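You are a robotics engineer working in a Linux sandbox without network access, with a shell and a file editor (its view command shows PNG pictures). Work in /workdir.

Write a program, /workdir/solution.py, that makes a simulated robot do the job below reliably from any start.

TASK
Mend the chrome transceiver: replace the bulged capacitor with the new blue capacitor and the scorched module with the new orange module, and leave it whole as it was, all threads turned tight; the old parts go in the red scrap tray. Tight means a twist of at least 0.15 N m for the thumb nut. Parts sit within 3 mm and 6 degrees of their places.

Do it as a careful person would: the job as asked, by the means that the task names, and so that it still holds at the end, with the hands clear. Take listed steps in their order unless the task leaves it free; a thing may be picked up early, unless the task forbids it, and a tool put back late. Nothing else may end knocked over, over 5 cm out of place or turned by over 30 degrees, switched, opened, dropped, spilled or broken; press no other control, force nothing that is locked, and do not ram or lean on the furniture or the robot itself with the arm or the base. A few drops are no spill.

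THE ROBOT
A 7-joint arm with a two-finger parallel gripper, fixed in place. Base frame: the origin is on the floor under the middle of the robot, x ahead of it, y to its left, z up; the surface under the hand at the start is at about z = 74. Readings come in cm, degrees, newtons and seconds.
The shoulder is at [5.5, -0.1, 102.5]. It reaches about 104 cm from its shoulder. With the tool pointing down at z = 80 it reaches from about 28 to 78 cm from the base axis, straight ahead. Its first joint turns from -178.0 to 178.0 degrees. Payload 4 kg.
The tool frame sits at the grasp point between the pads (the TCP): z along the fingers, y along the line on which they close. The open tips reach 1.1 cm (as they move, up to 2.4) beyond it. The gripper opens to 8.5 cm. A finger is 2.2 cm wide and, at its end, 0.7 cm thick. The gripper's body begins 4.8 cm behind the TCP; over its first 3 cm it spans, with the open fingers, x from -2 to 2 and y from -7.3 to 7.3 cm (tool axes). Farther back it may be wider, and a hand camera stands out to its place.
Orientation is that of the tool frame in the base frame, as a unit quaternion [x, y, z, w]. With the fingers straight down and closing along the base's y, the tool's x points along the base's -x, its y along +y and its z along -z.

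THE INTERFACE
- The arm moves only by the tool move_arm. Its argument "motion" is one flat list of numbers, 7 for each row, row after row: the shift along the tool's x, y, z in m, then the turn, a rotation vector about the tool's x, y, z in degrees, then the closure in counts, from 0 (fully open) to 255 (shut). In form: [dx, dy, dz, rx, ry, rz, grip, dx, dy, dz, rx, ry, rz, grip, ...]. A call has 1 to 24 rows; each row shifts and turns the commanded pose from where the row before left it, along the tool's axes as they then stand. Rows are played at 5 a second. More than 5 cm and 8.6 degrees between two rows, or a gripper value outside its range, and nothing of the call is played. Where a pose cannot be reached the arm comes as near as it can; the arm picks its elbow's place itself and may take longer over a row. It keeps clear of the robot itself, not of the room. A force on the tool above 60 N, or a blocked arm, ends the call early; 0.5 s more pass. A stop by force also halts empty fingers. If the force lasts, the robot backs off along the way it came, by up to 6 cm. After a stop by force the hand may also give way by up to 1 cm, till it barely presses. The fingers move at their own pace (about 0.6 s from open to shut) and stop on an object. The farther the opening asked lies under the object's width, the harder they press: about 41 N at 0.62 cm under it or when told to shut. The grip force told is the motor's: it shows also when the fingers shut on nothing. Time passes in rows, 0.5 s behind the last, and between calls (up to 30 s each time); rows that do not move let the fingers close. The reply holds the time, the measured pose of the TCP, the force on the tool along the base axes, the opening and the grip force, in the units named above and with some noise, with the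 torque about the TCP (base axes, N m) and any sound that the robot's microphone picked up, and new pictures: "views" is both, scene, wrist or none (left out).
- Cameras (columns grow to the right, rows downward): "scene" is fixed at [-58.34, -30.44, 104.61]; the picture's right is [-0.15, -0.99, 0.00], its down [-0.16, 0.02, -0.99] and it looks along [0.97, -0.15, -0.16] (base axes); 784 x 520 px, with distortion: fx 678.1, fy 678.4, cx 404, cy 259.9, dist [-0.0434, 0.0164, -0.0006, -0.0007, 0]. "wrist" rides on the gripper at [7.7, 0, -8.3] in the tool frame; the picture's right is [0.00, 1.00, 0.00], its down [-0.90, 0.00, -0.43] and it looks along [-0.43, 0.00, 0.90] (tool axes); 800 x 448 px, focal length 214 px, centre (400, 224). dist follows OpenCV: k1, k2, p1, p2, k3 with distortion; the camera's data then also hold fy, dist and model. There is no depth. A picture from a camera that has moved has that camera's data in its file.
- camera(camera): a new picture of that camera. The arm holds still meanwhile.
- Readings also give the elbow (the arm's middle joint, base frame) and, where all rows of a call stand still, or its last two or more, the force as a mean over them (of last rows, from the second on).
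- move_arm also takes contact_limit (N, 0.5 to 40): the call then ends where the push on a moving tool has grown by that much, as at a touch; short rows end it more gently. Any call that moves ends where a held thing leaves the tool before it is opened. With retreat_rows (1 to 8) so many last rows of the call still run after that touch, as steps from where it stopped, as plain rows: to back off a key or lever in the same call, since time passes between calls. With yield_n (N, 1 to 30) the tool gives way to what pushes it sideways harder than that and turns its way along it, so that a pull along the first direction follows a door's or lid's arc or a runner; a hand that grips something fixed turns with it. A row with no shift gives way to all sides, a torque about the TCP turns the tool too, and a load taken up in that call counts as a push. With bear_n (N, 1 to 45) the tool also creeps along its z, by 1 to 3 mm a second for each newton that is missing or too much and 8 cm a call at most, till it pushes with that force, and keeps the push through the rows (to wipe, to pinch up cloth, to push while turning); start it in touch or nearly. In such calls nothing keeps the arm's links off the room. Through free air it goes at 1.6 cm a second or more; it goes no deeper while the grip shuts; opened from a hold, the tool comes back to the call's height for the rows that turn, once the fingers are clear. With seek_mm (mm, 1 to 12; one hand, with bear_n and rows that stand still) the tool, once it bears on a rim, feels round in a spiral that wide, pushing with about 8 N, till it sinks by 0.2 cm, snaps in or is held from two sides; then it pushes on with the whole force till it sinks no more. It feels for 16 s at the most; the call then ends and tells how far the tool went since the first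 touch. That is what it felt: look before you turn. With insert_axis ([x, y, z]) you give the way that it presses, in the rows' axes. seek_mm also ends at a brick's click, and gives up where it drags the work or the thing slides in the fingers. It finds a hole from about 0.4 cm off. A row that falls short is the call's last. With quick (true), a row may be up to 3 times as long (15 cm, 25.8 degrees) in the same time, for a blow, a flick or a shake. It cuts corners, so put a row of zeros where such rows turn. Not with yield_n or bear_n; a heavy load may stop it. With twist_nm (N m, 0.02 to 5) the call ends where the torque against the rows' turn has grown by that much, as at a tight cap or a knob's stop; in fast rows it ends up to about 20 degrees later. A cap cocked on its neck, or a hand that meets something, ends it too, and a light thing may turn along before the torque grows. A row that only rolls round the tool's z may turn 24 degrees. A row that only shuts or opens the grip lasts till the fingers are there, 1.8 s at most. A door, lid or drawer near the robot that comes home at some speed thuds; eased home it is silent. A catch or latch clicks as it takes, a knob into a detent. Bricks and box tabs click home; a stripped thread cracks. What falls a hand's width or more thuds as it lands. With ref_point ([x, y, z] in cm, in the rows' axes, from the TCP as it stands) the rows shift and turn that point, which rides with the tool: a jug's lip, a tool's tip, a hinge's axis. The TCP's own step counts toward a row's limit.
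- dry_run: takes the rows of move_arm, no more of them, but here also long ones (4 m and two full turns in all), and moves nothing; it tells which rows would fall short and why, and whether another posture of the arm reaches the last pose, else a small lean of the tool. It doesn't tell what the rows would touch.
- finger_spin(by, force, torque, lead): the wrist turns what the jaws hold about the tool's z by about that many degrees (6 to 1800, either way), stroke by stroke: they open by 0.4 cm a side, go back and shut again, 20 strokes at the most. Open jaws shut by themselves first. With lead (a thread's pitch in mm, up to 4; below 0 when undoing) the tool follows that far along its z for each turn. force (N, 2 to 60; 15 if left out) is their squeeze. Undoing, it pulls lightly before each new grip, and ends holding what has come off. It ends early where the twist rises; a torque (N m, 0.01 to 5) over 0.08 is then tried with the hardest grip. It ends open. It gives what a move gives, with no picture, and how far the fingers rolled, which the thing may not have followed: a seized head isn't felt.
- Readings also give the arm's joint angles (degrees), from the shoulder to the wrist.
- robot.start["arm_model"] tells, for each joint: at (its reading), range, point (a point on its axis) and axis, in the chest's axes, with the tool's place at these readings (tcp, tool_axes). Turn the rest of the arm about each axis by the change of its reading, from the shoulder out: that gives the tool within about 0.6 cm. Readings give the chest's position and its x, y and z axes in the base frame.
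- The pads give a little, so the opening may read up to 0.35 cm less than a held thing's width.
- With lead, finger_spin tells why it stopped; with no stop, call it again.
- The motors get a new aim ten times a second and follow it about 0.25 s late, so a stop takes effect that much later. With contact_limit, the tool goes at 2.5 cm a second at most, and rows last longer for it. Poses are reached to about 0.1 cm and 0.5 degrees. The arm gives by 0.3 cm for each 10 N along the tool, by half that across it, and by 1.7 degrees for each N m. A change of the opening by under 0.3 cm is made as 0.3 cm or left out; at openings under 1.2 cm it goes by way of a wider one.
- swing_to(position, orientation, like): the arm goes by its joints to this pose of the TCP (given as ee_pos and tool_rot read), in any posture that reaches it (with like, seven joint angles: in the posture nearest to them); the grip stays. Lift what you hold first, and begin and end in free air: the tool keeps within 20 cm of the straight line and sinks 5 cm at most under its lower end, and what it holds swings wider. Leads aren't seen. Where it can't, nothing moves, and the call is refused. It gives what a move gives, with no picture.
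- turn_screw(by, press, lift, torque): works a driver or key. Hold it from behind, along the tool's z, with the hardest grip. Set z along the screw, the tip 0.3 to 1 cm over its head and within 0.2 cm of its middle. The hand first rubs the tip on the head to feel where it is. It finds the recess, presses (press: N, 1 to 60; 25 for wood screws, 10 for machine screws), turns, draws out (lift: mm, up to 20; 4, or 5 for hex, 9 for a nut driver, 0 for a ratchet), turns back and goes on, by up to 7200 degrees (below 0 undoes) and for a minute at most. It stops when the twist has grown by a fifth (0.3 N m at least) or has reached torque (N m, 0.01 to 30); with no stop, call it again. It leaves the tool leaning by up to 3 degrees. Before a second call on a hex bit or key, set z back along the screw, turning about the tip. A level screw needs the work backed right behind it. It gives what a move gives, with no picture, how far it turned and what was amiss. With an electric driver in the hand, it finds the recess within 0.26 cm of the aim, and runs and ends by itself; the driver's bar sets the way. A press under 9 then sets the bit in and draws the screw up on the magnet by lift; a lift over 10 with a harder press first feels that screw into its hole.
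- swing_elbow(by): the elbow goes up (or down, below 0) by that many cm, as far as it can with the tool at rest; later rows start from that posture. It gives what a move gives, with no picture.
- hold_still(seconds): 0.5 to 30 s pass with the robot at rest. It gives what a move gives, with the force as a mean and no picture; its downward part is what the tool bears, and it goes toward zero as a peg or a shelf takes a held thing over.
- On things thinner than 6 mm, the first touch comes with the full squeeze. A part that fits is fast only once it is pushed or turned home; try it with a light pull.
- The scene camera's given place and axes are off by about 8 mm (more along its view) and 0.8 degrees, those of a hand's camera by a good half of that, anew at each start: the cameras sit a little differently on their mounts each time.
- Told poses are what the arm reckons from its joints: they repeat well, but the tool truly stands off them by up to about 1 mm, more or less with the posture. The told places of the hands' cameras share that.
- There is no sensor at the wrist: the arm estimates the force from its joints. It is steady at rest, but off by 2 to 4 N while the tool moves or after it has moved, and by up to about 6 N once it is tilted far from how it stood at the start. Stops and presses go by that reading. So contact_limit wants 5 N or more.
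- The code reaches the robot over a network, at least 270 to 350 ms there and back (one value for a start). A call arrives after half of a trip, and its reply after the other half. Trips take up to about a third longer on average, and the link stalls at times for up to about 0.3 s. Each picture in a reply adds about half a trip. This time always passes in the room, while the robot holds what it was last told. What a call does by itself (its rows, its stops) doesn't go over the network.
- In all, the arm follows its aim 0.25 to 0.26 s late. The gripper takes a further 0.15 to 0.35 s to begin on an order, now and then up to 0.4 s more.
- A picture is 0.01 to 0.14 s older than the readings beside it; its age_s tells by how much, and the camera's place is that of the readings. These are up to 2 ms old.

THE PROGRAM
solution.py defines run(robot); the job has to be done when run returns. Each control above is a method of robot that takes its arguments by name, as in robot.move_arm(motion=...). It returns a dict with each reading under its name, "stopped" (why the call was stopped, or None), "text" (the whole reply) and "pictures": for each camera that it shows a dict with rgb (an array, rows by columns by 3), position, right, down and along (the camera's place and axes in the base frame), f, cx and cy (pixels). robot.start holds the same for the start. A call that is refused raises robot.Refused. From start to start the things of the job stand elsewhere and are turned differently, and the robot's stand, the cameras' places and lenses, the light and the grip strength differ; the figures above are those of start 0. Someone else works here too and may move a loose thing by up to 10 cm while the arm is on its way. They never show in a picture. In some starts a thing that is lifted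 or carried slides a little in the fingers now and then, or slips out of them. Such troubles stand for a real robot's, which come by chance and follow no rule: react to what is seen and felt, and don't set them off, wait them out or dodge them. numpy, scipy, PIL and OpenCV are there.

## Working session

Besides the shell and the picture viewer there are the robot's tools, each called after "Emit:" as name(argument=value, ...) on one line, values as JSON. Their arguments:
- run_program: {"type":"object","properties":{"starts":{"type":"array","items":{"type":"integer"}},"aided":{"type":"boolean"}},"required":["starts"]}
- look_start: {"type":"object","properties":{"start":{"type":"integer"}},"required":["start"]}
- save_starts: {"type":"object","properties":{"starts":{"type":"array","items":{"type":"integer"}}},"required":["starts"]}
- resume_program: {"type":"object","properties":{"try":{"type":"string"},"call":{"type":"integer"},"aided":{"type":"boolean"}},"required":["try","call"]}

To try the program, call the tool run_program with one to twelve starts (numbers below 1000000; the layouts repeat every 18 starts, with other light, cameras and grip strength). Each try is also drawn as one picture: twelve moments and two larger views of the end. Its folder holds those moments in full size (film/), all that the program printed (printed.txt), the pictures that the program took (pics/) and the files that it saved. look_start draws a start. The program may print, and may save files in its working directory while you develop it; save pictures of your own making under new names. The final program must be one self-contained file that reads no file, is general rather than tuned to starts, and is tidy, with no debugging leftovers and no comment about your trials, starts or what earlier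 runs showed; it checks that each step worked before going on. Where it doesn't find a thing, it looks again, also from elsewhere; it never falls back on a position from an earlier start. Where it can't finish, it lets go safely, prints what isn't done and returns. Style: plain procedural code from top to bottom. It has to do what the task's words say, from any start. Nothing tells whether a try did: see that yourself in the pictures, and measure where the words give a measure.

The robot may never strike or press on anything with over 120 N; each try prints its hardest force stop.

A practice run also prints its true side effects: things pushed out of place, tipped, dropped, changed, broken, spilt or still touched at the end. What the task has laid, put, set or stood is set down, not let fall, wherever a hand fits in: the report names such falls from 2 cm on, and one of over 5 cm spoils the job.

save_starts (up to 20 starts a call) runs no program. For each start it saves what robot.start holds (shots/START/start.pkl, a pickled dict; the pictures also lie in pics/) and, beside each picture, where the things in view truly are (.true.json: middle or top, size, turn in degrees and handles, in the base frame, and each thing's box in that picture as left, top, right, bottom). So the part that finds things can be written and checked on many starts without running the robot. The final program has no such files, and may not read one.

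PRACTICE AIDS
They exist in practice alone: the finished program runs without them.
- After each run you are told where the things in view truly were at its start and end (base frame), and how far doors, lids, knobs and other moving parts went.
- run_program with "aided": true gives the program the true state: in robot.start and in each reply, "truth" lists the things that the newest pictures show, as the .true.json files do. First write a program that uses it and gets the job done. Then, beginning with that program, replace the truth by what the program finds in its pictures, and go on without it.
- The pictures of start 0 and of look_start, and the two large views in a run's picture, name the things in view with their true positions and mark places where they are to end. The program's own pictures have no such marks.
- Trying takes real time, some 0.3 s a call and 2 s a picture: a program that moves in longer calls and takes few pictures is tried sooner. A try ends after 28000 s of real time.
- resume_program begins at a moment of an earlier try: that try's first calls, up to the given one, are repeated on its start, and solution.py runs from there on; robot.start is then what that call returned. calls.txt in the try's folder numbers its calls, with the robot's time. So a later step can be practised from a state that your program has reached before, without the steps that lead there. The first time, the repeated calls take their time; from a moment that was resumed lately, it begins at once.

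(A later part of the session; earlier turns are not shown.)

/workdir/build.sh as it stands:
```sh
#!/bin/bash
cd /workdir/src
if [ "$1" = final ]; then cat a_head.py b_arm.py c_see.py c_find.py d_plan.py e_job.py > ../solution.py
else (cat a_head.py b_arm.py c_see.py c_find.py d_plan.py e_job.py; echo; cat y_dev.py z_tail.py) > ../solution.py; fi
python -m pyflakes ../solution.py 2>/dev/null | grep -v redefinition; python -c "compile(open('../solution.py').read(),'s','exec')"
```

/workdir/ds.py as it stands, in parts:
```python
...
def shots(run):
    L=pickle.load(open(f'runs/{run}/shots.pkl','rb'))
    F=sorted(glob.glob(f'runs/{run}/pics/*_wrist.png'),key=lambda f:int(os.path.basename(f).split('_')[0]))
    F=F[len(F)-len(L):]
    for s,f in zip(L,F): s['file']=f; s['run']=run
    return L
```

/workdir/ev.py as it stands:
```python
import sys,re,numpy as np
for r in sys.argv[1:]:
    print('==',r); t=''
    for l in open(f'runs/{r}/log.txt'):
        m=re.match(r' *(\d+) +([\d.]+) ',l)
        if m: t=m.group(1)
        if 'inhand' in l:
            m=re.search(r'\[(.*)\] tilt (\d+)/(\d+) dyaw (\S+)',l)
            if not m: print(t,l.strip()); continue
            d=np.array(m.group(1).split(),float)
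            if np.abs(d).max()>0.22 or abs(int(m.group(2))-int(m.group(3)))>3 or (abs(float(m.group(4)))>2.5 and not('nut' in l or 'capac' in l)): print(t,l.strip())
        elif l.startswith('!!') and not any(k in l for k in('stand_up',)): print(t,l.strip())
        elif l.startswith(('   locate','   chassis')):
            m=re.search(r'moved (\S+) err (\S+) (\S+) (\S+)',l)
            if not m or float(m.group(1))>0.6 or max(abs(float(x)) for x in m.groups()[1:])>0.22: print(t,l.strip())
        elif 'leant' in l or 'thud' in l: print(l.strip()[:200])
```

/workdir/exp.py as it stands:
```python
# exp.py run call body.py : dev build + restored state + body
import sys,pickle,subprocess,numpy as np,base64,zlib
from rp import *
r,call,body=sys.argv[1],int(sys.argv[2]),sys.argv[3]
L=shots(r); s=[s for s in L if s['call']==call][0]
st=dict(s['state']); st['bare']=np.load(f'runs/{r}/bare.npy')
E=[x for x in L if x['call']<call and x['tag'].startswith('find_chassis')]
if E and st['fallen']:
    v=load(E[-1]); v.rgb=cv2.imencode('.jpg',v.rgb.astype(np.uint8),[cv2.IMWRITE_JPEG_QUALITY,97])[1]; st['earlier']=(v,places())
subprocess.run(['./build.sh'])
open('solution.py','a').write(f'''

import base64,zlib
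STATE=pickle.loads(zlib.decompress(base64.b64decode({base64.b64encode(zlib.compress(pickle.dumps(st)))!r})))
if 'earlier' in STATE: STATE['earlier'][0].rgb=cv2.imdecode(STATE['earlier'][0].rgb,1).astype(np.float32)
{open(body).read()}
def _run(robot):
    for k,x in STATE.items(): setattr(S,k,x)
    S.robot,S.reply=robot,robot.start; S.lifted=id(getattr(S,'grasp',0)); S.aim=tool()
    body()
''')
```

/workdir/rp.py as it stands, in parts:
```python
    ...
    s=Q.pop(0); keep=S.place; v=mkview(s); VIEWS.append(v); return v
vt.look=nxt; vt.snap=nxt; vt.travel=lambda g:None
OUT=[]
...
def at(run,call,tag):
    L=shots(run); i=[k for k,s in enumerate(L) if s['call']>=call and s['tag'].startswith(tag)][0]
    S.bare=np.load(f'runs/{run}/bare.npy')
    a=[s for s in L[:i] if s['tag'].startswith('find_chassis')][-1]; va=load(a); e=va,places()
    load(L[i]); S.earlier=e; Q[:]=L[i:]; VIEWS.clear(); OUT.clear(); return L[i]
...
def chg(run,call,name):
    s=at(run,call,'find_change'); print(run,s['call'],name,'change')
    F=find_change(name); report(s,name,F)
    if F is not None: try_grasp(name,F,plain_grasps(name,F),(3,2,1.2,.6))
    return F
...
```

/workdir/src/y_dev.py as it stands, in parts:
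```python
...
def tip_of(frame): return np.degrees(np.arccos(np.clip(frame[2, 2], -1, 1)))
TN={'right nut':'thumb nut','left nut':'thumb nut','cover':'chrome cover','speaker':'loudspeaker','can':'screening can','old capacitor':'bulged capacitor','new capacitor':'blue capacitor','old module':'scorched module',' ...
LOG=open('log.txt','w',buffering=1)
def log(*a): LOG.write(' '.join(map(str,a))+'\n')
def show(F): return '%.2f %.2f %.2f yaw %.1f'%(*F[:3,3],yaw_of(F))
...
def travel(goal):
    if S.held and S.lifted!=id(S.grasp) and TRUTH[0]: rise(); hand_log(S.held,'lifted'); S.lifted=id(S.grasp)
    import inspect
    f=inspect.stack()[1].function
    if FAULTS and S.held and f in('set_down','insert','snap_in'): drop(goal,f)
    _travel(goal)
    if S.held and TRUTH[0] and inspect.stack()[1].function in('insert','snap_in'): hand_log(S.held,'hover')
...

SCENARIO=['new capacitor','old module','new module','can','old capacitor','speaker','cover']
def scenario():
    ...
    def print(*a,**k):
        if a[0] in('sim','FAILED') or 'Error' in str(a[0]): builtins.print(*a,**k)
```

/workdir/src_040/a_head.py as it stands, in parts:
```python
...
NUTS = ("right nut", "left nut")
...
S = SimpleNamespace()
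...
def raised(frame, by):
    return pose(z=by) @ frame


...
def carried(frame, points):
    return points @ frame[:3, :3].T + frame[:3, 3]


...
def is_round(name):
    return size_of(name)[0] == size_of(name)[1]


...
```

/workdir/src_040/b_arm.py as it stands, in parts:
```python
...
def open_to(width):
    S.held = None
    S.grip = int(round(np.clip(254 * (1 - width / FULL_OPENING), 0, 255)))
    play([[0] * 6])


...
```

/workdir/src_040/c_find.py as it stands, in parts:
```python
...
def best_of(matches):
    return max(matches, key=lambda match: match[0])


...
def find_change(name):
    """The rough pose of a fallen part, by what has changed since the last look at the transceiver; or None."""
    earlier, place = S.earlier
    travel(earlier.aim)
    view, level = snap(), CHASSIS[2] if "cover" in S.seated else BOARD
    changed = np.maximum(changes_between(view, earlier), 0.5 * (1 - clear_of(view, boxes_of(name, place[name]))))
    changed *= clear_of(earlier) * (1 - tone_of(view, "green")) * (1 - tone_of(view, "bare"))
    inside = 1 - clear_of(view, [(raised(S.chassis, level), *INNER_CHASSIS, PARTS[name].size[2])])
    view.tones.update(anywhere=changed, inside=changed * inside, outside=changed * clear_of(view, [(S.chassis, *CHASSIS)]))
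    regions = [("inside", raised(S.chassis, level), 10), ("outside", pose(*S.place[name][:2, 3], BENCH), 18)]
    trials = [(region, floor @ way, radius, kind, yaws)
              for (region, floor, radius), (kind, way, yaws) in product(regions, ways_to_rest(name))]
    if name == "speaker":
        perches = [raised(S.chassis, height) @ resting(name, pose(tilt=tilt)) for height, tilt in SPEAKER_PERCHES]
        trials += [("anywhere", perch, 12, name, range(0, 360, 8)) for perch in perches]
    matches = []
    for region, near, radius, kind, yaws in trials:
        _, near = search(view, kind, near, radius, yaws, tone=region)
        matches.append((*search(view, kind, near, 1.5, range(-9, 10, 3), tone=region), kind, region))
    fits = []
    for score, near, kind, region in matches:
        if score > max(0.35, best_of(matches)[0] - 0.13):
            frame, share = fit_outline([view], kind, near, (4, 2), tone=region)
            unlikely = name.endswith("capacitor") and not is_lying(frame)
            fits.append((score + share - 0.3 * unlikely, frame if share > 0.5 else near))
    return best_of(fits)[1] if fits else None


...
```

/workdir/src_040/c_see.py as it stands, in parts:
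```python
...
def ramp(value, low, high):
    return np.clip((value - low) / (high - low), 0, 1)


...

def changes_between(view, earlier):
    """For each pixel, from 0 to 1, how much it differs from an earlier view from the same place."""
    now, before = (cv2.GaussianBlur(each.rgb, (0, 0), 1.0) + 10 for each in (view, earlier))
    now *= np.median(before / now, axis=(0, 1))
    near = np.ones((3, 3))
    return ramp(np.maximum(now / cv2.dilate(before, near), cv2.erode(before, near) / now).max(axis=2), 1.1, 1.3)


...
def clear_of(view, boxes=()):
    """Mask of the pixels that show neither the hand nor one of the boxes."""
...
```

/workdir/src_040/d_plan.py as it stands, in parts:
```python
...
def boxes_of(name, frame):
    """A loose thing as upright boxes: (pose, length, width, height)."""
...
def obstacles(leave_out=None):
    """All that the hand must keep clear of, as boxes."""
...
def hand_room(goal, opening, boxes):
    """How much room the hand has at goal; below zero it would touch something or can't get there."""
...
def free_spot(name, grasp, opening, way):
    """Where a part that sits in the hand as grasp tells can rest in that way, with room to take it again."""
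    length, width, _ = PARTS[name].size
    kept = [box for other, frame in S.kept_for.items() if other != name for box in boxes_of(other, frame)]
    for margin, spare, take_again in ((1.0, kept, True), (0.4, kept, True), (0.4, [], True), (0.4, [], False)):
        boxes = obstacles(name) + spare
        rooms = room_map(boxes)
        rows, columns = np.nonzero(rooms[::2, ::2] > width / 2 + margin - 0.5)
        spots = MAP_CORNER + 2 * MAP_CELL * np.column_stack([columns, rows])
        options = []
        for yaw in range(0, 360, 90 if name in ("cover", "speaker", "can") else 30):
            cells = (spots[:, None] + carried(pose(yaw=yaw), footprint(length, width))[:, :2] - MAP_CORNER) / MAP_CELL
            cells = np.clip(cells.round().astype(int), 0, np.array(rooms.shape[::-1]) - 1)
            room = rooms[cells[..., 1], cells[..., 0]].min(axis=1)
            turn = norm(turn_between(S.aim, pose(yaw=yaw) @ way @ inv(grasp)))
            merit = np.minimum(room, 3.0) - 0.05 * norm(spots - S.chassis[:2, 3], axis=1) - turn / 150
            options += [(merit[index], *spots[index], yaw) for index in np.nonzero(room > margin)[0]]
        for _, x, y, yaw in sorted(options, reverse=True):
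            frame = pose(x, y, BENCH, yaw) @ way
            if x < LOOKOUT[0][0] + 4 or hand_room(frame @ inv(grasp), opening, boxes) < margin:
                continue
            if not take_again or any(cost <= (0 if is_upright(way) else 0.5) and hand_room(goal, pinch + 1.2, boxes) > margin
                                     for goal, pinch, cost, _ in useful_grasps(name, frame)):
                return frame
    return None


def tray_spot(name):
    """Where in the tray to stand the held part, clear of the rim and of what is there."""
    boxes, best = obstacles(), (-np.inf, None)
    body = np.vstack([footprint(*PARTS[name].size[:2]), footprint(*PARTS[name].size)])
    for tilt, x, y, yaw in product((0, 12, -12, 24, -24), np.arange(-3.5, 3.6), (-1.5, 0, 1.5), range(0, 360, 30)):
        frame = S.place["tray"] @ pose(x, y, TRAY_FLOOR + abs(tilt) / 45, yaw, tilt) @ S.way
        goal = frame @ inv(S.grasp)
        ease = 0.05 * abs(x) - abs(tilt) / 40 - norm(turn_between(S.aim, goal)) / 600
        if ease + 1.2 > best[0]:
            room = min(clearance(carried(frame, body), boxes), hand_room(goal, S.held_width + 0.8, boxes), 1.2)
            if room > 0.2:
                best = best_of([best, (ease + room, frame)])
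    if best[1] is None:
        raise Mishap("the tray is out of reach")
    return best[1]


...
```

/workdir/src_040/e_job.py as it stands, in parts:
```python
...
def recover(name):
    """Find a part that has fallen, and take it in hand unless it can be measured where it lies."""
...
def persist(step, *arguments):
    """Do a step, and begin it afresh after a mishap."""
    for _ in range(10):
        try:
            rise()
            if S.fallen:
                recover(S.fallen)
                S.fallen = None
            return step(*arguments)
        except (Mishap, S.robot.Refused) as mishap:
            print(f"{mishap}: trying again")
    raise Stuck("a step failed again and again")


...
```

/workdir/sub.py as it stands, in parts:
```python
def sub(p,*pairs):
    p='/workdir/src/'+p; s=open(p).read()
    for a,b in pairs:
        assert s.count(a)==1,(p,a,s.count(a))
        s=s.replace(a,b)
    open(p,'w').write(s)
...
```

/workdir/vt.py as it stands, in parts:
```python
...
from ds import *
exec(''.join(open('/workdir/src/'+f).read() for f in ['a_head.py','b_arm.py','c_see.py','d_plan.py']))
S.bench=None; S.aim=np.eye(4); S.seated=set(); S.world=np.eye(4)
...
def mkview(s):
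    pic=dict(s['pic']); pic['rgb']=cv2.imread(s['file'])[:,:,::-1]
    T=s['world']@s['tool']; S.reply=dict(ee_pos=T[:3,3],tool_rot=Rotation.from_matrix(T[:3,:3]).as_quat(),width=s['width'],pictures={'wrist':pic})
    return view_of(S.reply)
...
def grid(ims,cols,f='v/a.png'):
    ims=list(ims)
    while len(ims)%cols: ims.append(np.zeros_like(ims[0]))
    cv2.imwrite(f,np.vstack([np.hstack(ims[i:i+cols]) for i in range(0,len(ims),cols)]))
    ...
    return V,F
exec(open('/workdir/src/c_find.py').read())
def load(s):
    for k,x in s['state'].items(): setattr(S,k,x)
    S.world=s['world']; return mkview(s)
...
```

```bash
cd /workdir && python - <<'E'
from sub import *
sub('c_see.py',('''def changes_between(view, earlier):
    """For each pixel, from 0 to 1, how much it differs from an earlier view from the same place."""''',
'''def changes_between(view, earlier, contrast):
    """For each pixel, from 0 to 1, how far it differs by that contrast from an earlier view from the same place."""'''),
('''    return ramp(np.maximum(now / cv2.dilate(before, near), cv2.erode(before, near) / now).max(axis=2), 1.1, 1.3)''',
'''    ratio = np.maximum(now / cv2.dilate(before, near), cv2.erode(before, near) / now).max(axis=2)
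    return ramp(ratio - 1, contrast / 3, contrast)'''))
sub('c_find.py',('''    changed = np.maximum(changes_between(view, earlier), 0.5 * (1 - clear_of(view, boxes_of(name, place[name]))))
''','''    changed = changes_between(view, earlier, 0.1 if name in NUTS else 0.3)
    old_place = clear_of(view) - clear_of(view, boxes_of(name, place[name]))
    if name in NUTS and (changed * old_place).sum() > 0.4 * old_place.sum():
        # The gap that a nut has left, and its image in the cover, are as dark and as round as the nut.
        changed *= clear_of(view, [(raised(place[name], -2.5), 3.2, 3.2, 5.0)])
    else:
        changed = np.maximum(changed, 0.5 * old_place)
'''))
sub('d_plan.py',('''    for tilt, x, y, yaw in product((0, 12, -12, 24, -24), np.arange''','''    for tilt, x, y, yaw in product((0, 12, -12, 24, -24, 36, -36), np.arange'''),
('''            if room > 0.2:
                best = best_of([best, (ease + room, frame)])''','''            if room > -0.5:
                best = best_of([best, (ease + room - (room < 0.2), frame)])'''),
('''            merit = np.minimum(room, 3.0) - 0.05 * norm(spots - S.chassis[:2, 3], axis=1) - turn / 150
''','''            merit = np.minimum(room, 3.0) - 0.05 * norm(spots - S.chassis[:2, 3], axis=1) - turn / 150
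            merit += 0.25 * is_round(name) * np.minimum(spots[:, 1] - S.bench[:, 1].min(), 12)
'''),
('''    """Where a part that sits in the hand as grasp tells can rest in that way, with room to take it again."""''',
'''    """Where a part that sits in the hand as grasp tells can rest in that way, with room to take it again.

    A part that could roll is kept away from the edge of the bench.
    """'''))
E
grep -l "DROP .* nut" runs/*/log.txt; python t20b.py nut $(grep -l "DROP .* nut" runs/*/log.txt | cut -d/ -f2) 037_start115 2>&1 | tail -30; cat plantest.py
```

```text
runs/026_start11/log.txt
runs/026_start23/log.txt
runs/026_start26/log.txt
runs/028_start10/log.txt
runs/028_start11/log.txt
runs/028_start13/log.txt
runs/028_start2/log.txt
runs/028_start3/log.txt
runs/028_start4/log.txt
runs/028_start7/log.txt
runs/028_start9/log.txt
runs/040_start127/log.txt
runs/040_start128/log.txt
runs/040_start132/log.txt
start10 2014 right n [ 6.6 -2.7 76.2] err [ 0.2 -0.1  0. ] dy 33 t 67 63 
start11 527 right n [-24.5 -14.8  75.2] err [0.  0.1 0. ] dy 6 t 180 180 
start13 552 right n [ 8.7 -2.3 76.3] err [0.  0.2 0. ] dy 26 t 90 90 
start13 574 right n [ 8.6 -2.8 76.3] err [-0.1 -0.5  0. ] dy -23 t 90 90 
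start13 616 right n [ 8.3 -3.7 76.3] err [ 0.3 -0.3  0. ] dy -11 t 90 90 
start13 627 right n [ 7.8 -3.2 76.3] err [-0.5  0.2  0. ] dy -3 t 90 90 
_start2 525 right n [ 11.8 -12.2  75.3] err [0.2 0.2 0. ] dy 0 t 90 90 
_start3 729 right n [ 8.8 -0.1 82. ] err [ 4.7  0.1 -6.8] dy 24 t 0 63 <<<
_start4 593 right n [17.2 -9.5 76.1] err [ 0.8 -0.3 -0.8] dy 1 t 89 90 <<<
_start7 658 right n [ 8.8  0.  82. ] err [ 4.9  0.2 -6.8] dy -34 t 0 63 <<<
_start9 479 right n [ 5.6 -5.9 77.5] err [ 0.4 -0.1 -1.3] dy 29 t 90 63 <<<
tart127 131 left nu [-5.1 -2.3 81.4] err [0.5 0.  0. ] dy 40 t 0 63 
tart128 167 left nu [ 19.2 -15.9  75.2] err [-23.   13.6   6.3] dy 18 t 0 90 <<<
040_start132 159 left nut [  7.   -15.22  75.2 ] NONE
tart115 92 right n [  4.8 -11.2  75.2] err [-0.9 -0.5  0.1] dy 13 t 180 90 <<<
from vt import *
import sys
exec(open('/workdir/src/e_job.py').read())
for r in sys.argv[1:]:
    L=[s for s in shots(r) if s['name']=='new capacitor' and 'new capacitor' in s['state']['place']]
    if not L: continue
    load(L[0]); S.bare=np.load(f'runs/{r}/bare.npy'); S.kept_for={}; S.pinched_along={}
    n='new capacitor'
    T,t=truth_of(L[0]['truth'],n)
    t0=time.time(); keep_room(); out=[r,'tilt',t and t['tilt'],'%.0f'%tip_of(S.place[n])]+['%s %.0f,%.0f,%.0f'%(k[:3],*f[:2,3],yaw_of(f)) for k,f in S.kept_for.items()]+['|']
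    try:
      for k in range(3):
        if is_upright(S.place[n]): break
        g,o=best_grasp(n,grasps_of(n,S.place[n])); S.grasp=inv(g.goal)@S.place[n]; S.aim=g.goal
        S.place[n]=f=free_spot(n,S.grasp,2.8,g.way); out+=['cap c%.2f %.0f,%.0f l%.0f>%.0f'%(g.cost,*f[:2,3],lean_of(g.goal),lean_of(f@inv(S.grasp)))]
      for n in (*NUTS,'cover','speaker','can'):
        S.seated.discard(n); S.aim=seat_grasp(n); S.place[n]=f=free_spot(n,inv(seat_grasp(n))@seat_of(n),PARTS[n].pinch+1,pose()); S.kept_for.pop(n,None); out+=['%s %.0f,%.0f,%.0f'%(n[:3],*f[:2,3],yaw_of(f))]
      for n in ('new capacitor','new module'):
        g,o=best_grasp(n,grasps_of(n,S.place[n])); out+=[n[4:7],'%.2f'%g.cost]
    except Exception as e: out+=[repr(e)]
    print(*out,'%.1fs'%(time.time()-t0))
```

```bash
cd /workdir && python - <<'E'
from rp import *
ims=[]
for run,call in (('028_start3',729),('028_start7',658),('040_start128',167)):
    s=at(run,call,'find_change'); v=mkview(s); e,pl=S.earlier; name=S.fallen
    print(run,name,S.seated,show(pl[name]),show(S.place[name]),[np.round(carried(inv(S.world),np.array(t['centre'])),1) for t in s['truth'] if t['name']=='thumb nut'])
    ch=changes_between(v,e,0.1)
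    box=(200,0,680,300); x0,y0,x1,y1=box
    def g(a): return np.repeat((255*np.clip(a,0,1))[y0:y1,x0:x1,None],3,2).astype(np.uint8)
    def c(v): return (255*np.clip(v.rgb/255,0,1)**0.6).astype(np.uint8)[y0:y1,x0:x1,::-1]
    ims+=[c(e),c(v),g(ch)]
grid(ims,3)
E
for r in 028_start3 028_start7; do grep -A8 "DROP right nut" runs/$r/log.txt | grep -v "^      " | cut -c1-130 | tail -12; done
```

```text
028_start3 right nut set() -16.86 -1.04 74.00 yaw -175.76 8.86 -0.12 74.00 yaw 90.81 [array([-17.1,   5.9,  75.2]), array([ 8.8, -0.1, 82. ])]
028_start7 right nut set() 6.87 -15.02 74.00 yaw 3.72 8.81 -0.07 74.00 yaw 89.90 [array([ 13. , -15.9,  75.2]), array([ 8.8,  0. , 82. ])]
040_start128 left nut {'can', 'speaker', 'cover', 'old capacitor', 'old module'} -8.77 -0.00 80.20 yaw 89.92 16.71 -12.09 74.00 yaw -90.50 [array([  5.5, -51.7,   5.8]), array([ 19.2, -15.9,  75.2])]
!! DROP right nut test share 1.00 8.83 -0.07 87.97 yaw -89.2
 725 2431.7 move_   8.86  -0.11  87.97 y  91 l  0 w4.72 F[-1  2  0] q3=0  
 726 2434.2 move_   8.86  -0.12  87.97 y  91 l  0 w0.00 F[-1  2  0] q3=0  
 727 2435.3 move_   8.82  -0.10  89.02 y  91 l  0 w0.00 F[0 1 0] q3=0  
>> recover right nut
 728 2437.7 swing   0.01  -6.98  93.00 y  90 l  6 w0.00 F[2 1 0] q3=0  
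 729 2439.0 move_   0.03  -6.98  92.93 y  90 l  6 w0.00 F[2 1 1] q3=0 {'views': 'wrist'} 
!! DROP right nut test share 1.00 8.82 -0.05 86.94 yaw -90.1
 654 2184.4 move_   8.81  -0.07  86.90 y  90 l  0 w4.77 F[-1  1  2] q3=0  
 655 2187.0 move_   8.81  -0.07  86.90 y  90 l  0 w0.00 F[-1  1  2] q3=0  
 656 2188.1 move_   8.80  -0.09  89.01 y  90 l  0 w0.00 F[0 1 1] q3=0  
>> recover right nut
 657 2190.0 swing  -0.02  -6.83  92.93 y  90 l  6 w0.00 F[-1  1  1] q3=-1  
 658 2191.3 move_  -0.00  -6.86  92.89 y  90 l  6 w0.00 F[0 1 1] q3=-1 {'views': 'wrist'} 
```

View /workdir/v/a.png

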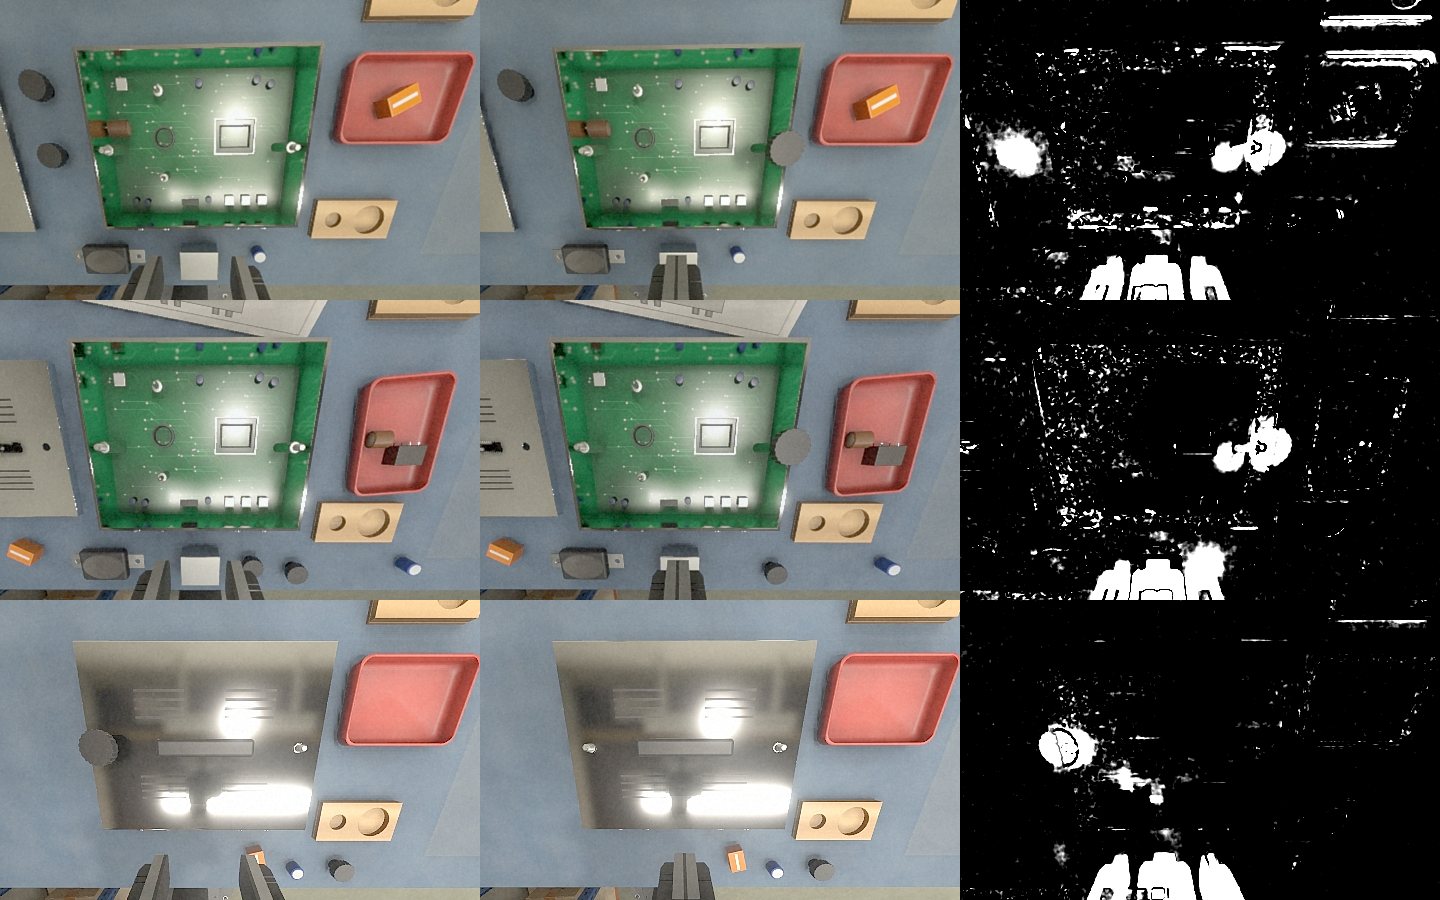

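```bash
cd /workdir && python - <<'E'
from sub import *
sub('c_find.py',('''    travel(earlier.aim)
''','''    travel(earlier.aim)
    open_to(earlier.opening)
'''))
sub('e_job.py',('''            if S.fallen:
                recover(S.fallen)
                S.fallen = None
''','''            if S.fallen and not S.held:
                recover(S.fallen)
            S.fallen = None
'''))
E
sed -i 's/^vt.look=nxt; /vt.open_to=lambda w:None; vt.look=nxt; /' rp.py
cat > b2.py <<'E'
def body():
    name=S.fallen
    persist(lay_aside,name); log('!! RESULT ok')
    for n in ('cover','speaker','can'): persist(lay_aside,n)
    for n in ('can','speaker','cover',*NUTS): persist(install,n)
E
sed -i "s/^SCENARIO=\[/SCENARIO=None and [/" src/y_dev.py; python exp.py 040_start127 131 b2.py; tail -3 runs/040_start127/calls.txt; ls runs | tail -3
```

```text
265 1021.2 s move_arm
266 1022.6 s move_arm
267 1023.8 s move_arm
040_start132
040_start133
040_start134
```

Emit:
resume_program(try="040_start127", call=131, aided=true)

```text
start 127: the program ran to its end; ended at 1614 s after 269 calls; force stops 0; side effects: none; picture: runs/041_start127/film.png
truly, at the start (base frame, cm): chrome cover middle [43.0, -35.9, 81.0], turned -135.0 degrees; blue capacitor middle [31.4, -25.6, 74.9], turned -136.0 degrees; orange module middle [13.5, -47.5, 75.2], turned 123.0 degrees; thumb nut middle [49.2, -29.7, 81.4], turned -135.0 degrees; thumb nut middle [36.8, -42.2, 81.4], turned -135.0 degrees; red scrap tray top [30.6, -49.9, 74.4], turned -148.0 degrees; red scrap tray middle [30.6, -49.9, 75.1], turned -148.0 degrees; transceiver chassis middle [42.5, -35.5, 77.7], turned -135.0 degrees; short bubble sheet middle [14.0, -61.4, 74.2], its own corners [[10.5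, -47.9, 74.2], [0.6, -57.8, 74.2], [17.5, -74.8, 74.2], [27.4, -64.9, 74.2]], 100% lying open; transceiver leaflet middle [63.0, -49.5, 87.3], turned -139.0 degrees
truly, at the end (base frame, cm): chrome cover middle [43.0, -35.9, 81.0], turned -135.0 degrees; blue capacitor middle [29.4, -60.7, 75.2], turned -163.0 degrees; orange module middle [13.5, -47.5, 75.2], turned 123.0 degrees; thumb nut middle [49.2, -29.7, 81.4], turned 149.0 degrees; thumb nut middle [36.8, -42.1, 81.4], turned 125.0 degrees; red scrap tray top [30.6, -49.9, 74.4], turned -148.0 degrees; transceiver chassis middle [42.5, -35.5, 77.7], turned -135.0 degrees; transceiver leaflet middle [63.0, -49.5, 87.3], turned -139.0 degrees; red scrap tray middle [30.6, -49.9, 75.1], turned -148.0 degrees
the speaker slipped out of the fingers: trying again
sim 1614.0 real 832 cpu 38
```

```bash
cd /workdir && python ev.py 041_start127 | cut -c1-140; grep -h "RESULT\|feel_top\|rose to" runs/041_start127/log.txt | cut -c1-220;  grep -B6 -A3 -m1 "slipped out" runs/041_start127/log.txt | grep -v "^      "| cut -c1-140; cat > b3.py <<'E'
def body():
    S.tumbled=set()
    persist(discard,'old capacitor'); log('!! RESULT ok')
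E
python exp.py 040_start131 572 b3.py
```

```text
== 041_start127
3 locate-in left nut -4.81 -3.45 80.87 yaw 72.0 err 0.62 -0.06 0.04 dyaw 43.8 tilt 0/63
11 inhand lifted left nut [-0.17 -0.09 -0.06] tilt 1/63 dyaw 44.8 w 2.64
20 !! RESULT ok
96 inhand felt can [-0.11  0.01  0.55] tilt 0/2 dyaw 0.3 w 4.13
112  951.0 swing -12.31 -12.76  89.11 y 169 l  0 w0.00 F[0 0 0] q3=0  STOP heard: thud stopped: the held thing left the tool; the commanded 
112 !! insert the speaker slipped out of the fingers
112 !! install the speaker slipped out of the fingers
115 locate-in speaker -12.45 -12.86 74.00 yaw 168.3 err 0.10 -0.05 0.05 dyaw -1.9 tilt 0/0
152 inhand hover speaker [ 0.18 -0.02  0.23] tilt 0/0 dyaw -0.1 w 4.4
!! RESULT ok
   feel_top speaker 0.00
   feel_top cover -0.01
 221 1345.7 finge   8.73  -0.03  83.36 y -55 l  0 w3.92 F[2 0 0] q3=41 {'by': 900, 'torque': 0.25, 'lead': 1.0, 'force': 20} STOP fingers rolled: 352.0 strokes: 4 stopped: the twist at the wrist rose to the torque asked 
   feel_top right nut -0.02
 264 1606.1 finge  -8.90  -0.04  83.30 y  59 l  0 w3.92 F[ 2  1 -1] q3=13 {'by': 900, 'torque': 0.25, 'lead': 1.0, 'force': 20} STOP fingers rolled: 383.0 strokes: 5 stopped: the twist at the wrist rose to the torque ask
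   feel_top left nut -0.01
 109  946.3 move_ -12.96 -14.95  76.61 y-180 l  0 w4.40 F[ 1 -1  0] q3=-1  
 110  947.7 move_ -12.94 -15.01  88.96 y-180 l  0 w4.40 F[ 2  0 -2] q3=0  
>> insert speaker
 111  948.9 move_ -12.93 -15.02  88.99 y-180 l  0 w4.40 F[ 2  0 -2] q3=0 {'views': 'wrist'} 
   inhand lifted speaker [ 0.13  0.06 -0.07] tilt 1/0 dyaw -0.2 w 4.4
 112  951.0 swing -12.31 -12.76  89.11 y 169 l  0 w0.00 F[0 0 0] q3=0  STOP heard: thud stopped: the held thing left the tool; the commanded
!! insert the speaker slipped out of the fingers
!! install the speaker slipped out of the fingers
>> recover speaker
 113  955.0 swing  -0.01  -6.78  92.96 y  90 l  6 w0.00 F[ 0 -1 -2] q3=1  
```

Emit:
resume_program(try="040_start131", call=572, aided=true)

```text
start 131: the program ran to its end; ended at 1870 s after 1 calls; force stops 0; side effects: none; picture: runs/042_start131/film.png
truly, at the start (base frame, cm): chrome cover middle [46.5, -53.6, 81.0], turned -135.0 degrees; blue capacitor middle [19.0, -59.5, 74.9], turned 116.0 degrees; orange module middle [35.5, -43.0, 75.2], turned -126.0 degrees; thumb nut middle [52.7, -47.4, 81.4], turned -135.0 degrees; thumb nut middle [40.3, -59.8, 81.4], turned -135.0 degrees; red scrap tray top [33.4, -67.7, 74.4], turned -170.0 degrees; transceiver chassis middle [46.1, -53.1, 77.7], turned -135.0 degrees
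truly, at the end (base frame, cm): loudspeaker middle [54.9, -28.4, 76.2], turned -46.0 degrees; chrome cover middle [65.0, -35.3, 76.2], turned -135.0 degrees; blue capacitor middle [20.4, -57.2, 75.2], turned 144.0 degrees; orange module middle [36.7, -43.8, 75.2], turned 45.0 degrees; screening can middle [40.9, -38.1, 75.5], turned 135.0 degrees; thumb nut middle [59.3, -19.7, 75.2], turned -8.0 degrees; thumb nut middle [45.8, -31.8, 75.2], turned -46.0 degrees; bulged capacitor middle [48.0, -52.2, 75.9], turned 172.0 degrees; scorched module middle [33.9, -68.2, 75.4], turned -19.0 degrees; red scrap tray top [33.5, -68.1, 74.4], turned -169.0 degrees; red scrap tray middle [33.5, -68.1, 75.1], turned -169.0 degrees; transceiver chassis middle [46.0, -53.1, 77.7], turned -135.0 degrees; short bubble sheet middle [17.5, -79.1, 74.2], its own corners [[14.0, -65.6, 74.2], [4.1, -75.5, 74.2], [21.1, -92.5, 74.2], [31.0, -82.6, 74.2]], 100% lying open; transceiver leaflet middle [62.7, -80.9, 87.3], turned -140.0 degrees
the old capacitor slipped out of the fingers: trying again
          ~^^^^^^^^
  File "solution.py", line 1271, in recover
    frame = find_fallen_cover() if name == "cover" else find_change(name)
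                                                        ~~~~~~~~~~~^^^^^^
  File "solution.py", line 1596, in find_change
    TAG[0]=name; F=_fit_tr(name); log('   locate-in',name,*(['none'] if F is None else [show(F),versus(name,F)])); return F
                   ~~~~~~~^^^^^^
  File "solution.py", line 826, in find_change
    earlier, place = S.earlier
                     ^^^^^^^^^
AttributeError: 'types.SimpleNamespace' object has no attribute 'earlier'

sim 1869.6 real 4 cpu 1
```

```bash
cd /workdir && python - <<'E'
from rp import *
L=shots('040_start131'); S.bare=np.load('runs/040_start131/bare.npy')
s=[s for s in L if s['call']>=576][0]; load(s); name='old capacitor'
t0=time.process_time(); F=tray_spot(name); print(show(inv(S.place['tray'])@F),tip_of(F),hand_room(F@inv(S.grasp),2.6,obstacles()),time.process_time()-t0)
E
./build.sh
```

```text
3.50 0.00 0.67 yaw -30.00 12.000000000000108 0.014057786403162353 2.925765505
```

Emit:
run_program(starts=[135,136,137,138,139,140,141,142,143], aided=true)

```text
start 135: the program ran to its end; ended at 1793 s after 461 calls; force stops 0; side effects: none; picture: runs/043_start135/film.png
truly, at the start (base frame, cm): chrome cover middle [46.5, -46.5, 81.0], turned -135.0 degrees; blue capacitor middle [26.3, -62.3, 74.9], turned -169.0 degrees; orange module middle [33.8, -37.5, 75.2], turned 141.0 degrees; thumb nut middle [52.7, -40.3, 81.4], turned -135.0 degrees; thumb nut middle [40.3, -52.8, 81.4], turned -135.0 degrees; red scrap tray top [36.8, -63.3, 74.4], turned 55.0 degrees; transceiver chassis middle [46.1, -46.1, 77.7], turned -135.0 degrees; transceiver leaflet middle [72.6, -54.9, 87.3], turned -131.0 degrees; red scrap tray middle [36.8, -63.3, 75.1], turned 55.0 degrees
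truly, at the end (base frame, cm): chrome cover middle [46.6, -46.6, 81.0], turned -135.0 degrees; thumb nut middle [52.8, -40.3, 81.4], turned -120.0 degrees; thumb nut middle [40.3, -52.7, 81.4], turned -99.0 degrees; bulged capacitor middle [38.2, -61.3, 75.7], turned -125.0 degrees; scorched module middle [35.3, -65.4, 75.6], turned -125.0 degrees; red scrap tray top [36.8, -63.3, 74.4], turned 55.0 degrees; transceiver chassis middle [46.1, -46.1, 77.7], turned -135.0 degrees; transceiver leaflet middle [72.6, -54.9, 87.3], turned -131.0 degrees; red scrap tray middle [36.8, -63.3, 75.1], turned 55.0 degrees
the cover slipped out of the fingers: trying again
sim 1792.7 real 1765 cpu 43

start 136: the program ran to its end; ended at 1702 s after 424 calls; force stops 0; side effects: none; picture: runs/043_start136/film.png
truly, at the start (base frame, cm): chrome cover middle [46.5, -39.5, 81.0], turned -135.0 degrees; blue capacitor middle [15.5, -47.0, 74.9], turned 148.0 degrees; orange module middle [31.8, -48.4, 75.2], turned 90.0 degrees; thumb nut middle [52.7, -33.2, 81.4], turned -135.0 degrees; thumb nut middle [40.3, -45.7, 81.4], turned -135.0 degrees; red scrap tray top [34.5, -57.8, 74.4], turned -135.0 degrees; transceiver chassis middle [46.1, -39.0, 77.7], turned -135.0 degrees; red scrap tray middle [34.5, -57.8, 75.1], turned -135.0 degrees
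truly, at the end (base frame, cm): chrome cover middle [46.5, -39.4, 81.0], turned -135.0 degrees; thumb nut middle [52.7, -33.2, 81.4], turned -70.0 degrees; thumb nut middle [40.3, -45.7, 81.4], turned 113.0 degrees; bulged capacitor middle [34.7, -57.5, 75.7], turned 165.0 degrees; scorched module middle [32.0, -60.3, 75.6], turned -135.0 degrees; red scrap tray top [34.5, -57.9, 74.4], turned -135.0 degrees; transceiver chassis middle [46.1, -39.0, 77.7], turned -135.0 degrees; transceiver leaflet middle [70.5, -55.1, 87.3], turned -133.0 degrees; red scrap tray middle [34.5, -57.9, 75.1], turned -135.0 degrees
sim 1702.0 real 1749 cpu 41

start 137: the program ran to its end; ended at 1691 s after 432 calls; force stops 0; side effects: none; picture: runs/043_start137/film.png
truly, at the start (base frame, cm): chrome cover middle [43.0, 50.1, 81.0], turned -45.0 degrees; blue capacitor middle [58.4, 25.5, 74.9], turned -75.0 degrees; orange module middle [38.7, 33.2, 75.2], turned 21.0 degrees; thumb nut middle [36.8, 56.3, 81.4], turned -45.0 degrees; thumb nut middle [49.2, 43.8, 81.4], turned -45.0 degrees; red scrap tray top [61.4, 38.0, 74.4], turned -45.0 degrees; transceiver chassis middle [42.5, 49.6, 77.7], turned -45.0 degrees
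truly, at the end (base frame, cm): chrome cover middle [43.1, 50.1, 81.0], turned -45.0 degrees; thumb nut middle [36.8, 56.3, 81.4], turned 23.0 degrees; thumb nut middle [49.2, 43.8, 81.4], turned 124.0 degrees; bulged capacitor middle [60.9, 38.3, 75.7], turned -105.0 degrees; scorched module middle [63.8, 35.4, 75.6], turned -45.0 degrees; red scrap tray top [61.4, 38.0, 74.4], turned -45.0 degrees; transceiver chassis middle [42.5, 49.6, 77.7], turned -45.0 degrees; transceiver leaflet middle [57.0, 73.6, 87.3], turned -34.0 degrees; red scrap tray middle [61.4, 38.0, 75.1], turned -45.0 degrees
sim 1690.6 real 1693 cpu 39

start 138: the program ran to its end; ended at 1744 s after 438 calls; force stops 0; side effects: none; picture: runs/043_start138/film.png
truly, at the start (base frame, cm): chrome cover middle [43.0, -50.1, 81.0], turned -135.0 degrees; blue capacitor middle [55.8, -39.5, 74.9], turned -115.0 degrees; orange module middle [21.4, -50.4, 75.2], turned 123.0 degrees; thumb nut middle [49.2, -43.9, 81.4], turned -135.0 degrees; thumb nut middle [36.8, -56.3, 81.4], turned -135.0 degrees; red scrap tray top [31.0, -65.1, 74.4], turned 26.0 degrees; transceiver chassis middle [42.5, -49.6, 77.7], turned -135.0 degrees
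truly, at the end (base frame, cm): chrome cover middle [43.0, -50.2, 81.0], turned -135.0 degrees; thumb nut middle [49.2, -43.9, 81.4], turned 93.0 degrees; thumb nut middle [36.8, -56.3, 81.4], turned 98.0 degrees; bulged capacitor middle [29.1, -64.4, 75.7], turned 116.0 degrees; scorched module middle [33.2, -64.0, 75.6], turned -154.0 degrees; red scrap tray top [31.0, -65.1, 74.4], turned 26.0 degrees; transceiver chassis middle [42.5, -49.6, 77.7], turned -135.0 degrees; red scrap tray middle [31.0, -65.1, 75.1], turned 26.0 degrees; transceiver leaflet middle [54.8, -76.1, 87.3], turned -133.0 degrees
sim 1744.2 real 1781 cpu 42

start 139: the program ran to its end; ended at 1797 s after 450 calls; force stops 0; side effects: none; picture: runs/043_start139/film.png
truly, at the start (base frame, cm): chrome cover middle [35.9, -43.0, 81.0], turned -135.0 degrees; blue capacitor middle [10.0, -57.6, 74.9], turned 8.0 degrees; orange module middle [6.8, -50.4, 75.2], turned -122.0 degrees; thumb nut middle [42.1, -36.8, 81.4], turned -135.0 degrees; thumb nut middle [29.7, -49.2, 81.4], turned -135.0 degrees; red scrap tray top [23.9, -61.4, 74.4], turned -135.0 degrees; transceiver chassis middle [35.5, -42.5, 77.7], turned -135.0 degrees
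truly, at the end (base frame, cm): chrome cover middle [35.9, -43.1, 81.0], turned -135.0 degrees; thumb nut middle [42.1, -36.8, 81.4], turned -62.0 degrees; thumb nut middle [29.6, -49.2, 81.4], turned 37.0 degrees; bulged capacitor middle [22.8, -62.3, 75.7], turned 165.0 degrees; scorched module middle [25.6, -59.5, 75.6], turned -135.0 degrees; red scrap tray top [23.9, -61.4, 74.4], turned -135.0 degrees; transceiver chassis middle [35.4, -42.5, 77.7], turned -135.0 degrees; transceiver leaflet middle [47.1, -68.6, 87.3], turned -126.0 degrees; red scrap tray middle [23.9, -61.4, 75.1], turned -135.0 degrees
the fingers did not get the speaker: trying again
sim 1796.9 real 1701 cpu 39

start 140: the program ran to its end; ended at 1704 s after 426 calls; force stops 0; side effects: none; picture: runs/043_start140/film.png
truly, at the start (base frame, cm): chrome cover middle [43.0, 50.1, 81.0], turned -45.0 degrees; blue capacitor middle [50.7, 19.5, 74.9], turned 76.0 degrees; orange module middle [46.9, 24.7, 75.2], turned -142.0 degrees; thumb nut middle [36.8, 56.3, 81.4], turned -45.0 degrees; thumb nut middle [49.2, 43.8, 81.4], turned -45.0 degrees; red scrap tray top [58.1, 36.1, 74.4], turned -64.0 degrees; red scrap tray middle [58.1, 36.1, 75.1], turned -64.0 degrees; short bubble sheet middle [68.4, 21.1, 74.2], its own corners [[55.0, 17.5, 74.2], [64.9, 7.6, 74.2], [81.9, 24.6, 74.2], [72.0, 34.5, 74.2]], 100% lying open; transceiver chassis middle [42.5, 49.6, 77.7], turned -45.0 degrees
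truly, at the end (base frame, cm): chrome cover middle [43.1, 50.1, 81.0], turned -45.0 degrees; thumb nut middle [36.8, 56.3, 81.4], turned 12.0 degrees; thumb nut middle [49.2, 43.8, 81.4], turned -102.0 degrees; bulged capacitor middle [58.4, 35.7, 75.7], turned -4.0 degrees; scorched module middle [56.5, 39.2, 75.6], turned -64.0 degrees; red scrap tray top [58.1, 36.1, 74.4], turned -64.0 degrees; transceiver chassis middle [42.5, 49.6, 77.7], turned -45.0 degrees; transceiver leaflet middle [68.0, 64.6, 87.3], turned -47.0 degrees; red scrap tray middle [58.1, 36.1, 75.1], turned -64.0 degrees
sim 1704.1 real 1744 cpu 41

start 141: the program ran to its end; ended at 2115 s after 567 calls; force stops 0; side effects: none; picture: runs/043_start141/film.png
truly, at the start (base frame, cm): chrome cover middle [50.1, -50.1, 81.0], turned -135.0 degrees; blue capacitor middle [18.7, -59.2, 74.9], turned -77.0 degrees; orange module middle [40.0, -40.6, 75.2], turned 61.0 degrees; thumb nut middle [56.3, -43.8, 81.4], turned -135.0 degrees; thumb nut middle [43.8, -56.3, 81.4], turned -135.0 degrees; red scrap tray top [40.5, -66.8, 74.4], turned 123.0 degrees; transceiver chassis middle [49.6, -49.6, 77.7], turned -135.0 degrees; red scrap tray middle [40.5, -66.8, 75.1], turned 123.0 degrees; short bubble sheet middle [21.1, -75.5, 74.2], its own corners [[17.5, -62.1, 74.2], [7.6, -72.0, 74.2], [24.6, -89.0, 74.2], [34.5, -79.1, 74.2]], 100% lying open
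truly, at the end (base frame, cm): chrome cover middle [50.2, -50.1, 81.0], turned -135.0 degrees; thumb nut middle [56.3, -43.8, 81.4], turned -85.0 degrees; thumb nut middle [43.9, -56.3, 81.4], turned 70.0 degrees; bulged capacitor middle [39.3, -64.8, 75.7], turned 124.0 degrees; scorched module middle [41.1, -67.4, 75.6], turned 123.0 degrees; red scrap tray top [40.5, -66.8, 74.4], turned 123.0 degrees; transceiver chassis middle [49.6, -49.6, 77.7], turned -135.0 degrees; transceiver leaflet middle [75.5, -58.4, 87.3], turned -145.0 degrees; red scrap tray middle [40.5, -66.8, 75.1], turned 123.0 degrees
the new module slipped out of the fingers: trying again
the new module had to be drawn into the open: trying again
sim 2114.3 real 1977 cpu 82

start 142: the program ran to its end; ended at 1802 s after 473 calls; force stops 0; side effects: none; picture: runs/043_start142/film.png
truly, at the start (base frame, cm): chrome cover middle [43.0, -43.0, 81.0], turned -135.0 degrees; blue capacitor middle [20.8, -61.0, 74.9], turned -44.0 degrees; orange module middle [27.9, -38.8, 75.2], turned 22.0 degrees; thumb nut middle [49.2, -36.8, 81.4], turned -135.0 degrees; thumb nut middle [36.8, -49.2, 81.4], turned -135.0 degrees; red scrap tray top [29.2, -58.1, 74.4], turned 132.0 degrees; transceiver chassis middle [42.5, -42.5, 77.7], turned -135.0 degrees; red scrap tray middle [29.2, -58.1, 75.1], turned 132.0 degrees
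truly, at the end (base frame, cm): chrome cover middle [43.0, -43.1, 81.0], turned -135.0 degrees; thumb nut middle [49.2, -36.8, 81.4], turned -88.0 degrees; thumb nut middle [36.7, -49.2, 81.4], turned -88.0 degrees; bulged capacitor middle [30.0, -59.2, 75.7], turned -138.0 degrees; scorched module middle [27.7, -56.2, 75.6], turned 132.0 degrees; red scrap tray top [29.2, -58.1, 74.4], turned 132.0 degrees; transceiver chassis middle [42.5, -42.5, 77.7], turned -136.0 degrees; transceiver leaflet middle [57.0, -68.2, 87.3], turned -136.0 degrees; red scrap tray middle [29.2, -58.1, 75.1], turned 132.0 degrees
the speaker slipped out of the fingers: trying again
the cover slipped out of the fingers: trying again
sim 1802.3 real 1839 cpu 48

start 143: the program ran to its end; ended at 1849 s after 488 calls; force stops 0; side effects: none; picture: runs/043_start143/film.png
truly, at the start (base frame, cm): chrome cover middle [35.9, -43.0, 81.0], turned -135.0 degrees; blue capacitor middle [8.8, -48.4, 74.9], turned -106.0 degrees; orange module middle [14.7, -39.4, 75.2], turned -67.0 degrees; thumb nut middle [42.1, -36.8, 81.4], turned -135.0 degrees; thumb nut middle [29.7, -49.2, 81.4], turned -135.0 degrees; red scrap tray top [21.6, -57.9, 74.4], turned -115.0 degrees; transceiver chassis middle [35.5, -42.5, 77.7], turned -135.0 degrees; red scrap tray middle [21.6, -57.9, 75.1], turned -115.0 degrees; transceiver leaflet middle [61.9, -49.2, 87.3], turned -127.0 degrees
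truly, at the end (base frame, cm): chrome cover middle [36.0, -43.1, 81.0], turned -135.0 degrees; thumb nut middle [42.1, -36.8, 81.4], turned -19.0 degrees; thumb nut middle [29.7, -49.2, 81.4], turned -158.0 degrees; bulged capacitor middle [20.9, -59.3, 75.7], turned -175.0 degrees; scorched module middle [22.6, -55.6, 75.6], turned -116.0 degrees; red scrap tray top [21.6, -57.9, 74.4], turned -115.0 degrees; transceiver chassis middle [35.5, -42.5, 77.7], turned -135.0 degrees; transceiver leaflet middle [61.9, -49.2, 87.3], turned -127.0 degrees; red scrap tray middle [21.6, -57.9, 75.1], turned -115.0 degrees
the fingers did not get the new capacitor: trying again
sim 1848.7 real 1787 cpu 42
```

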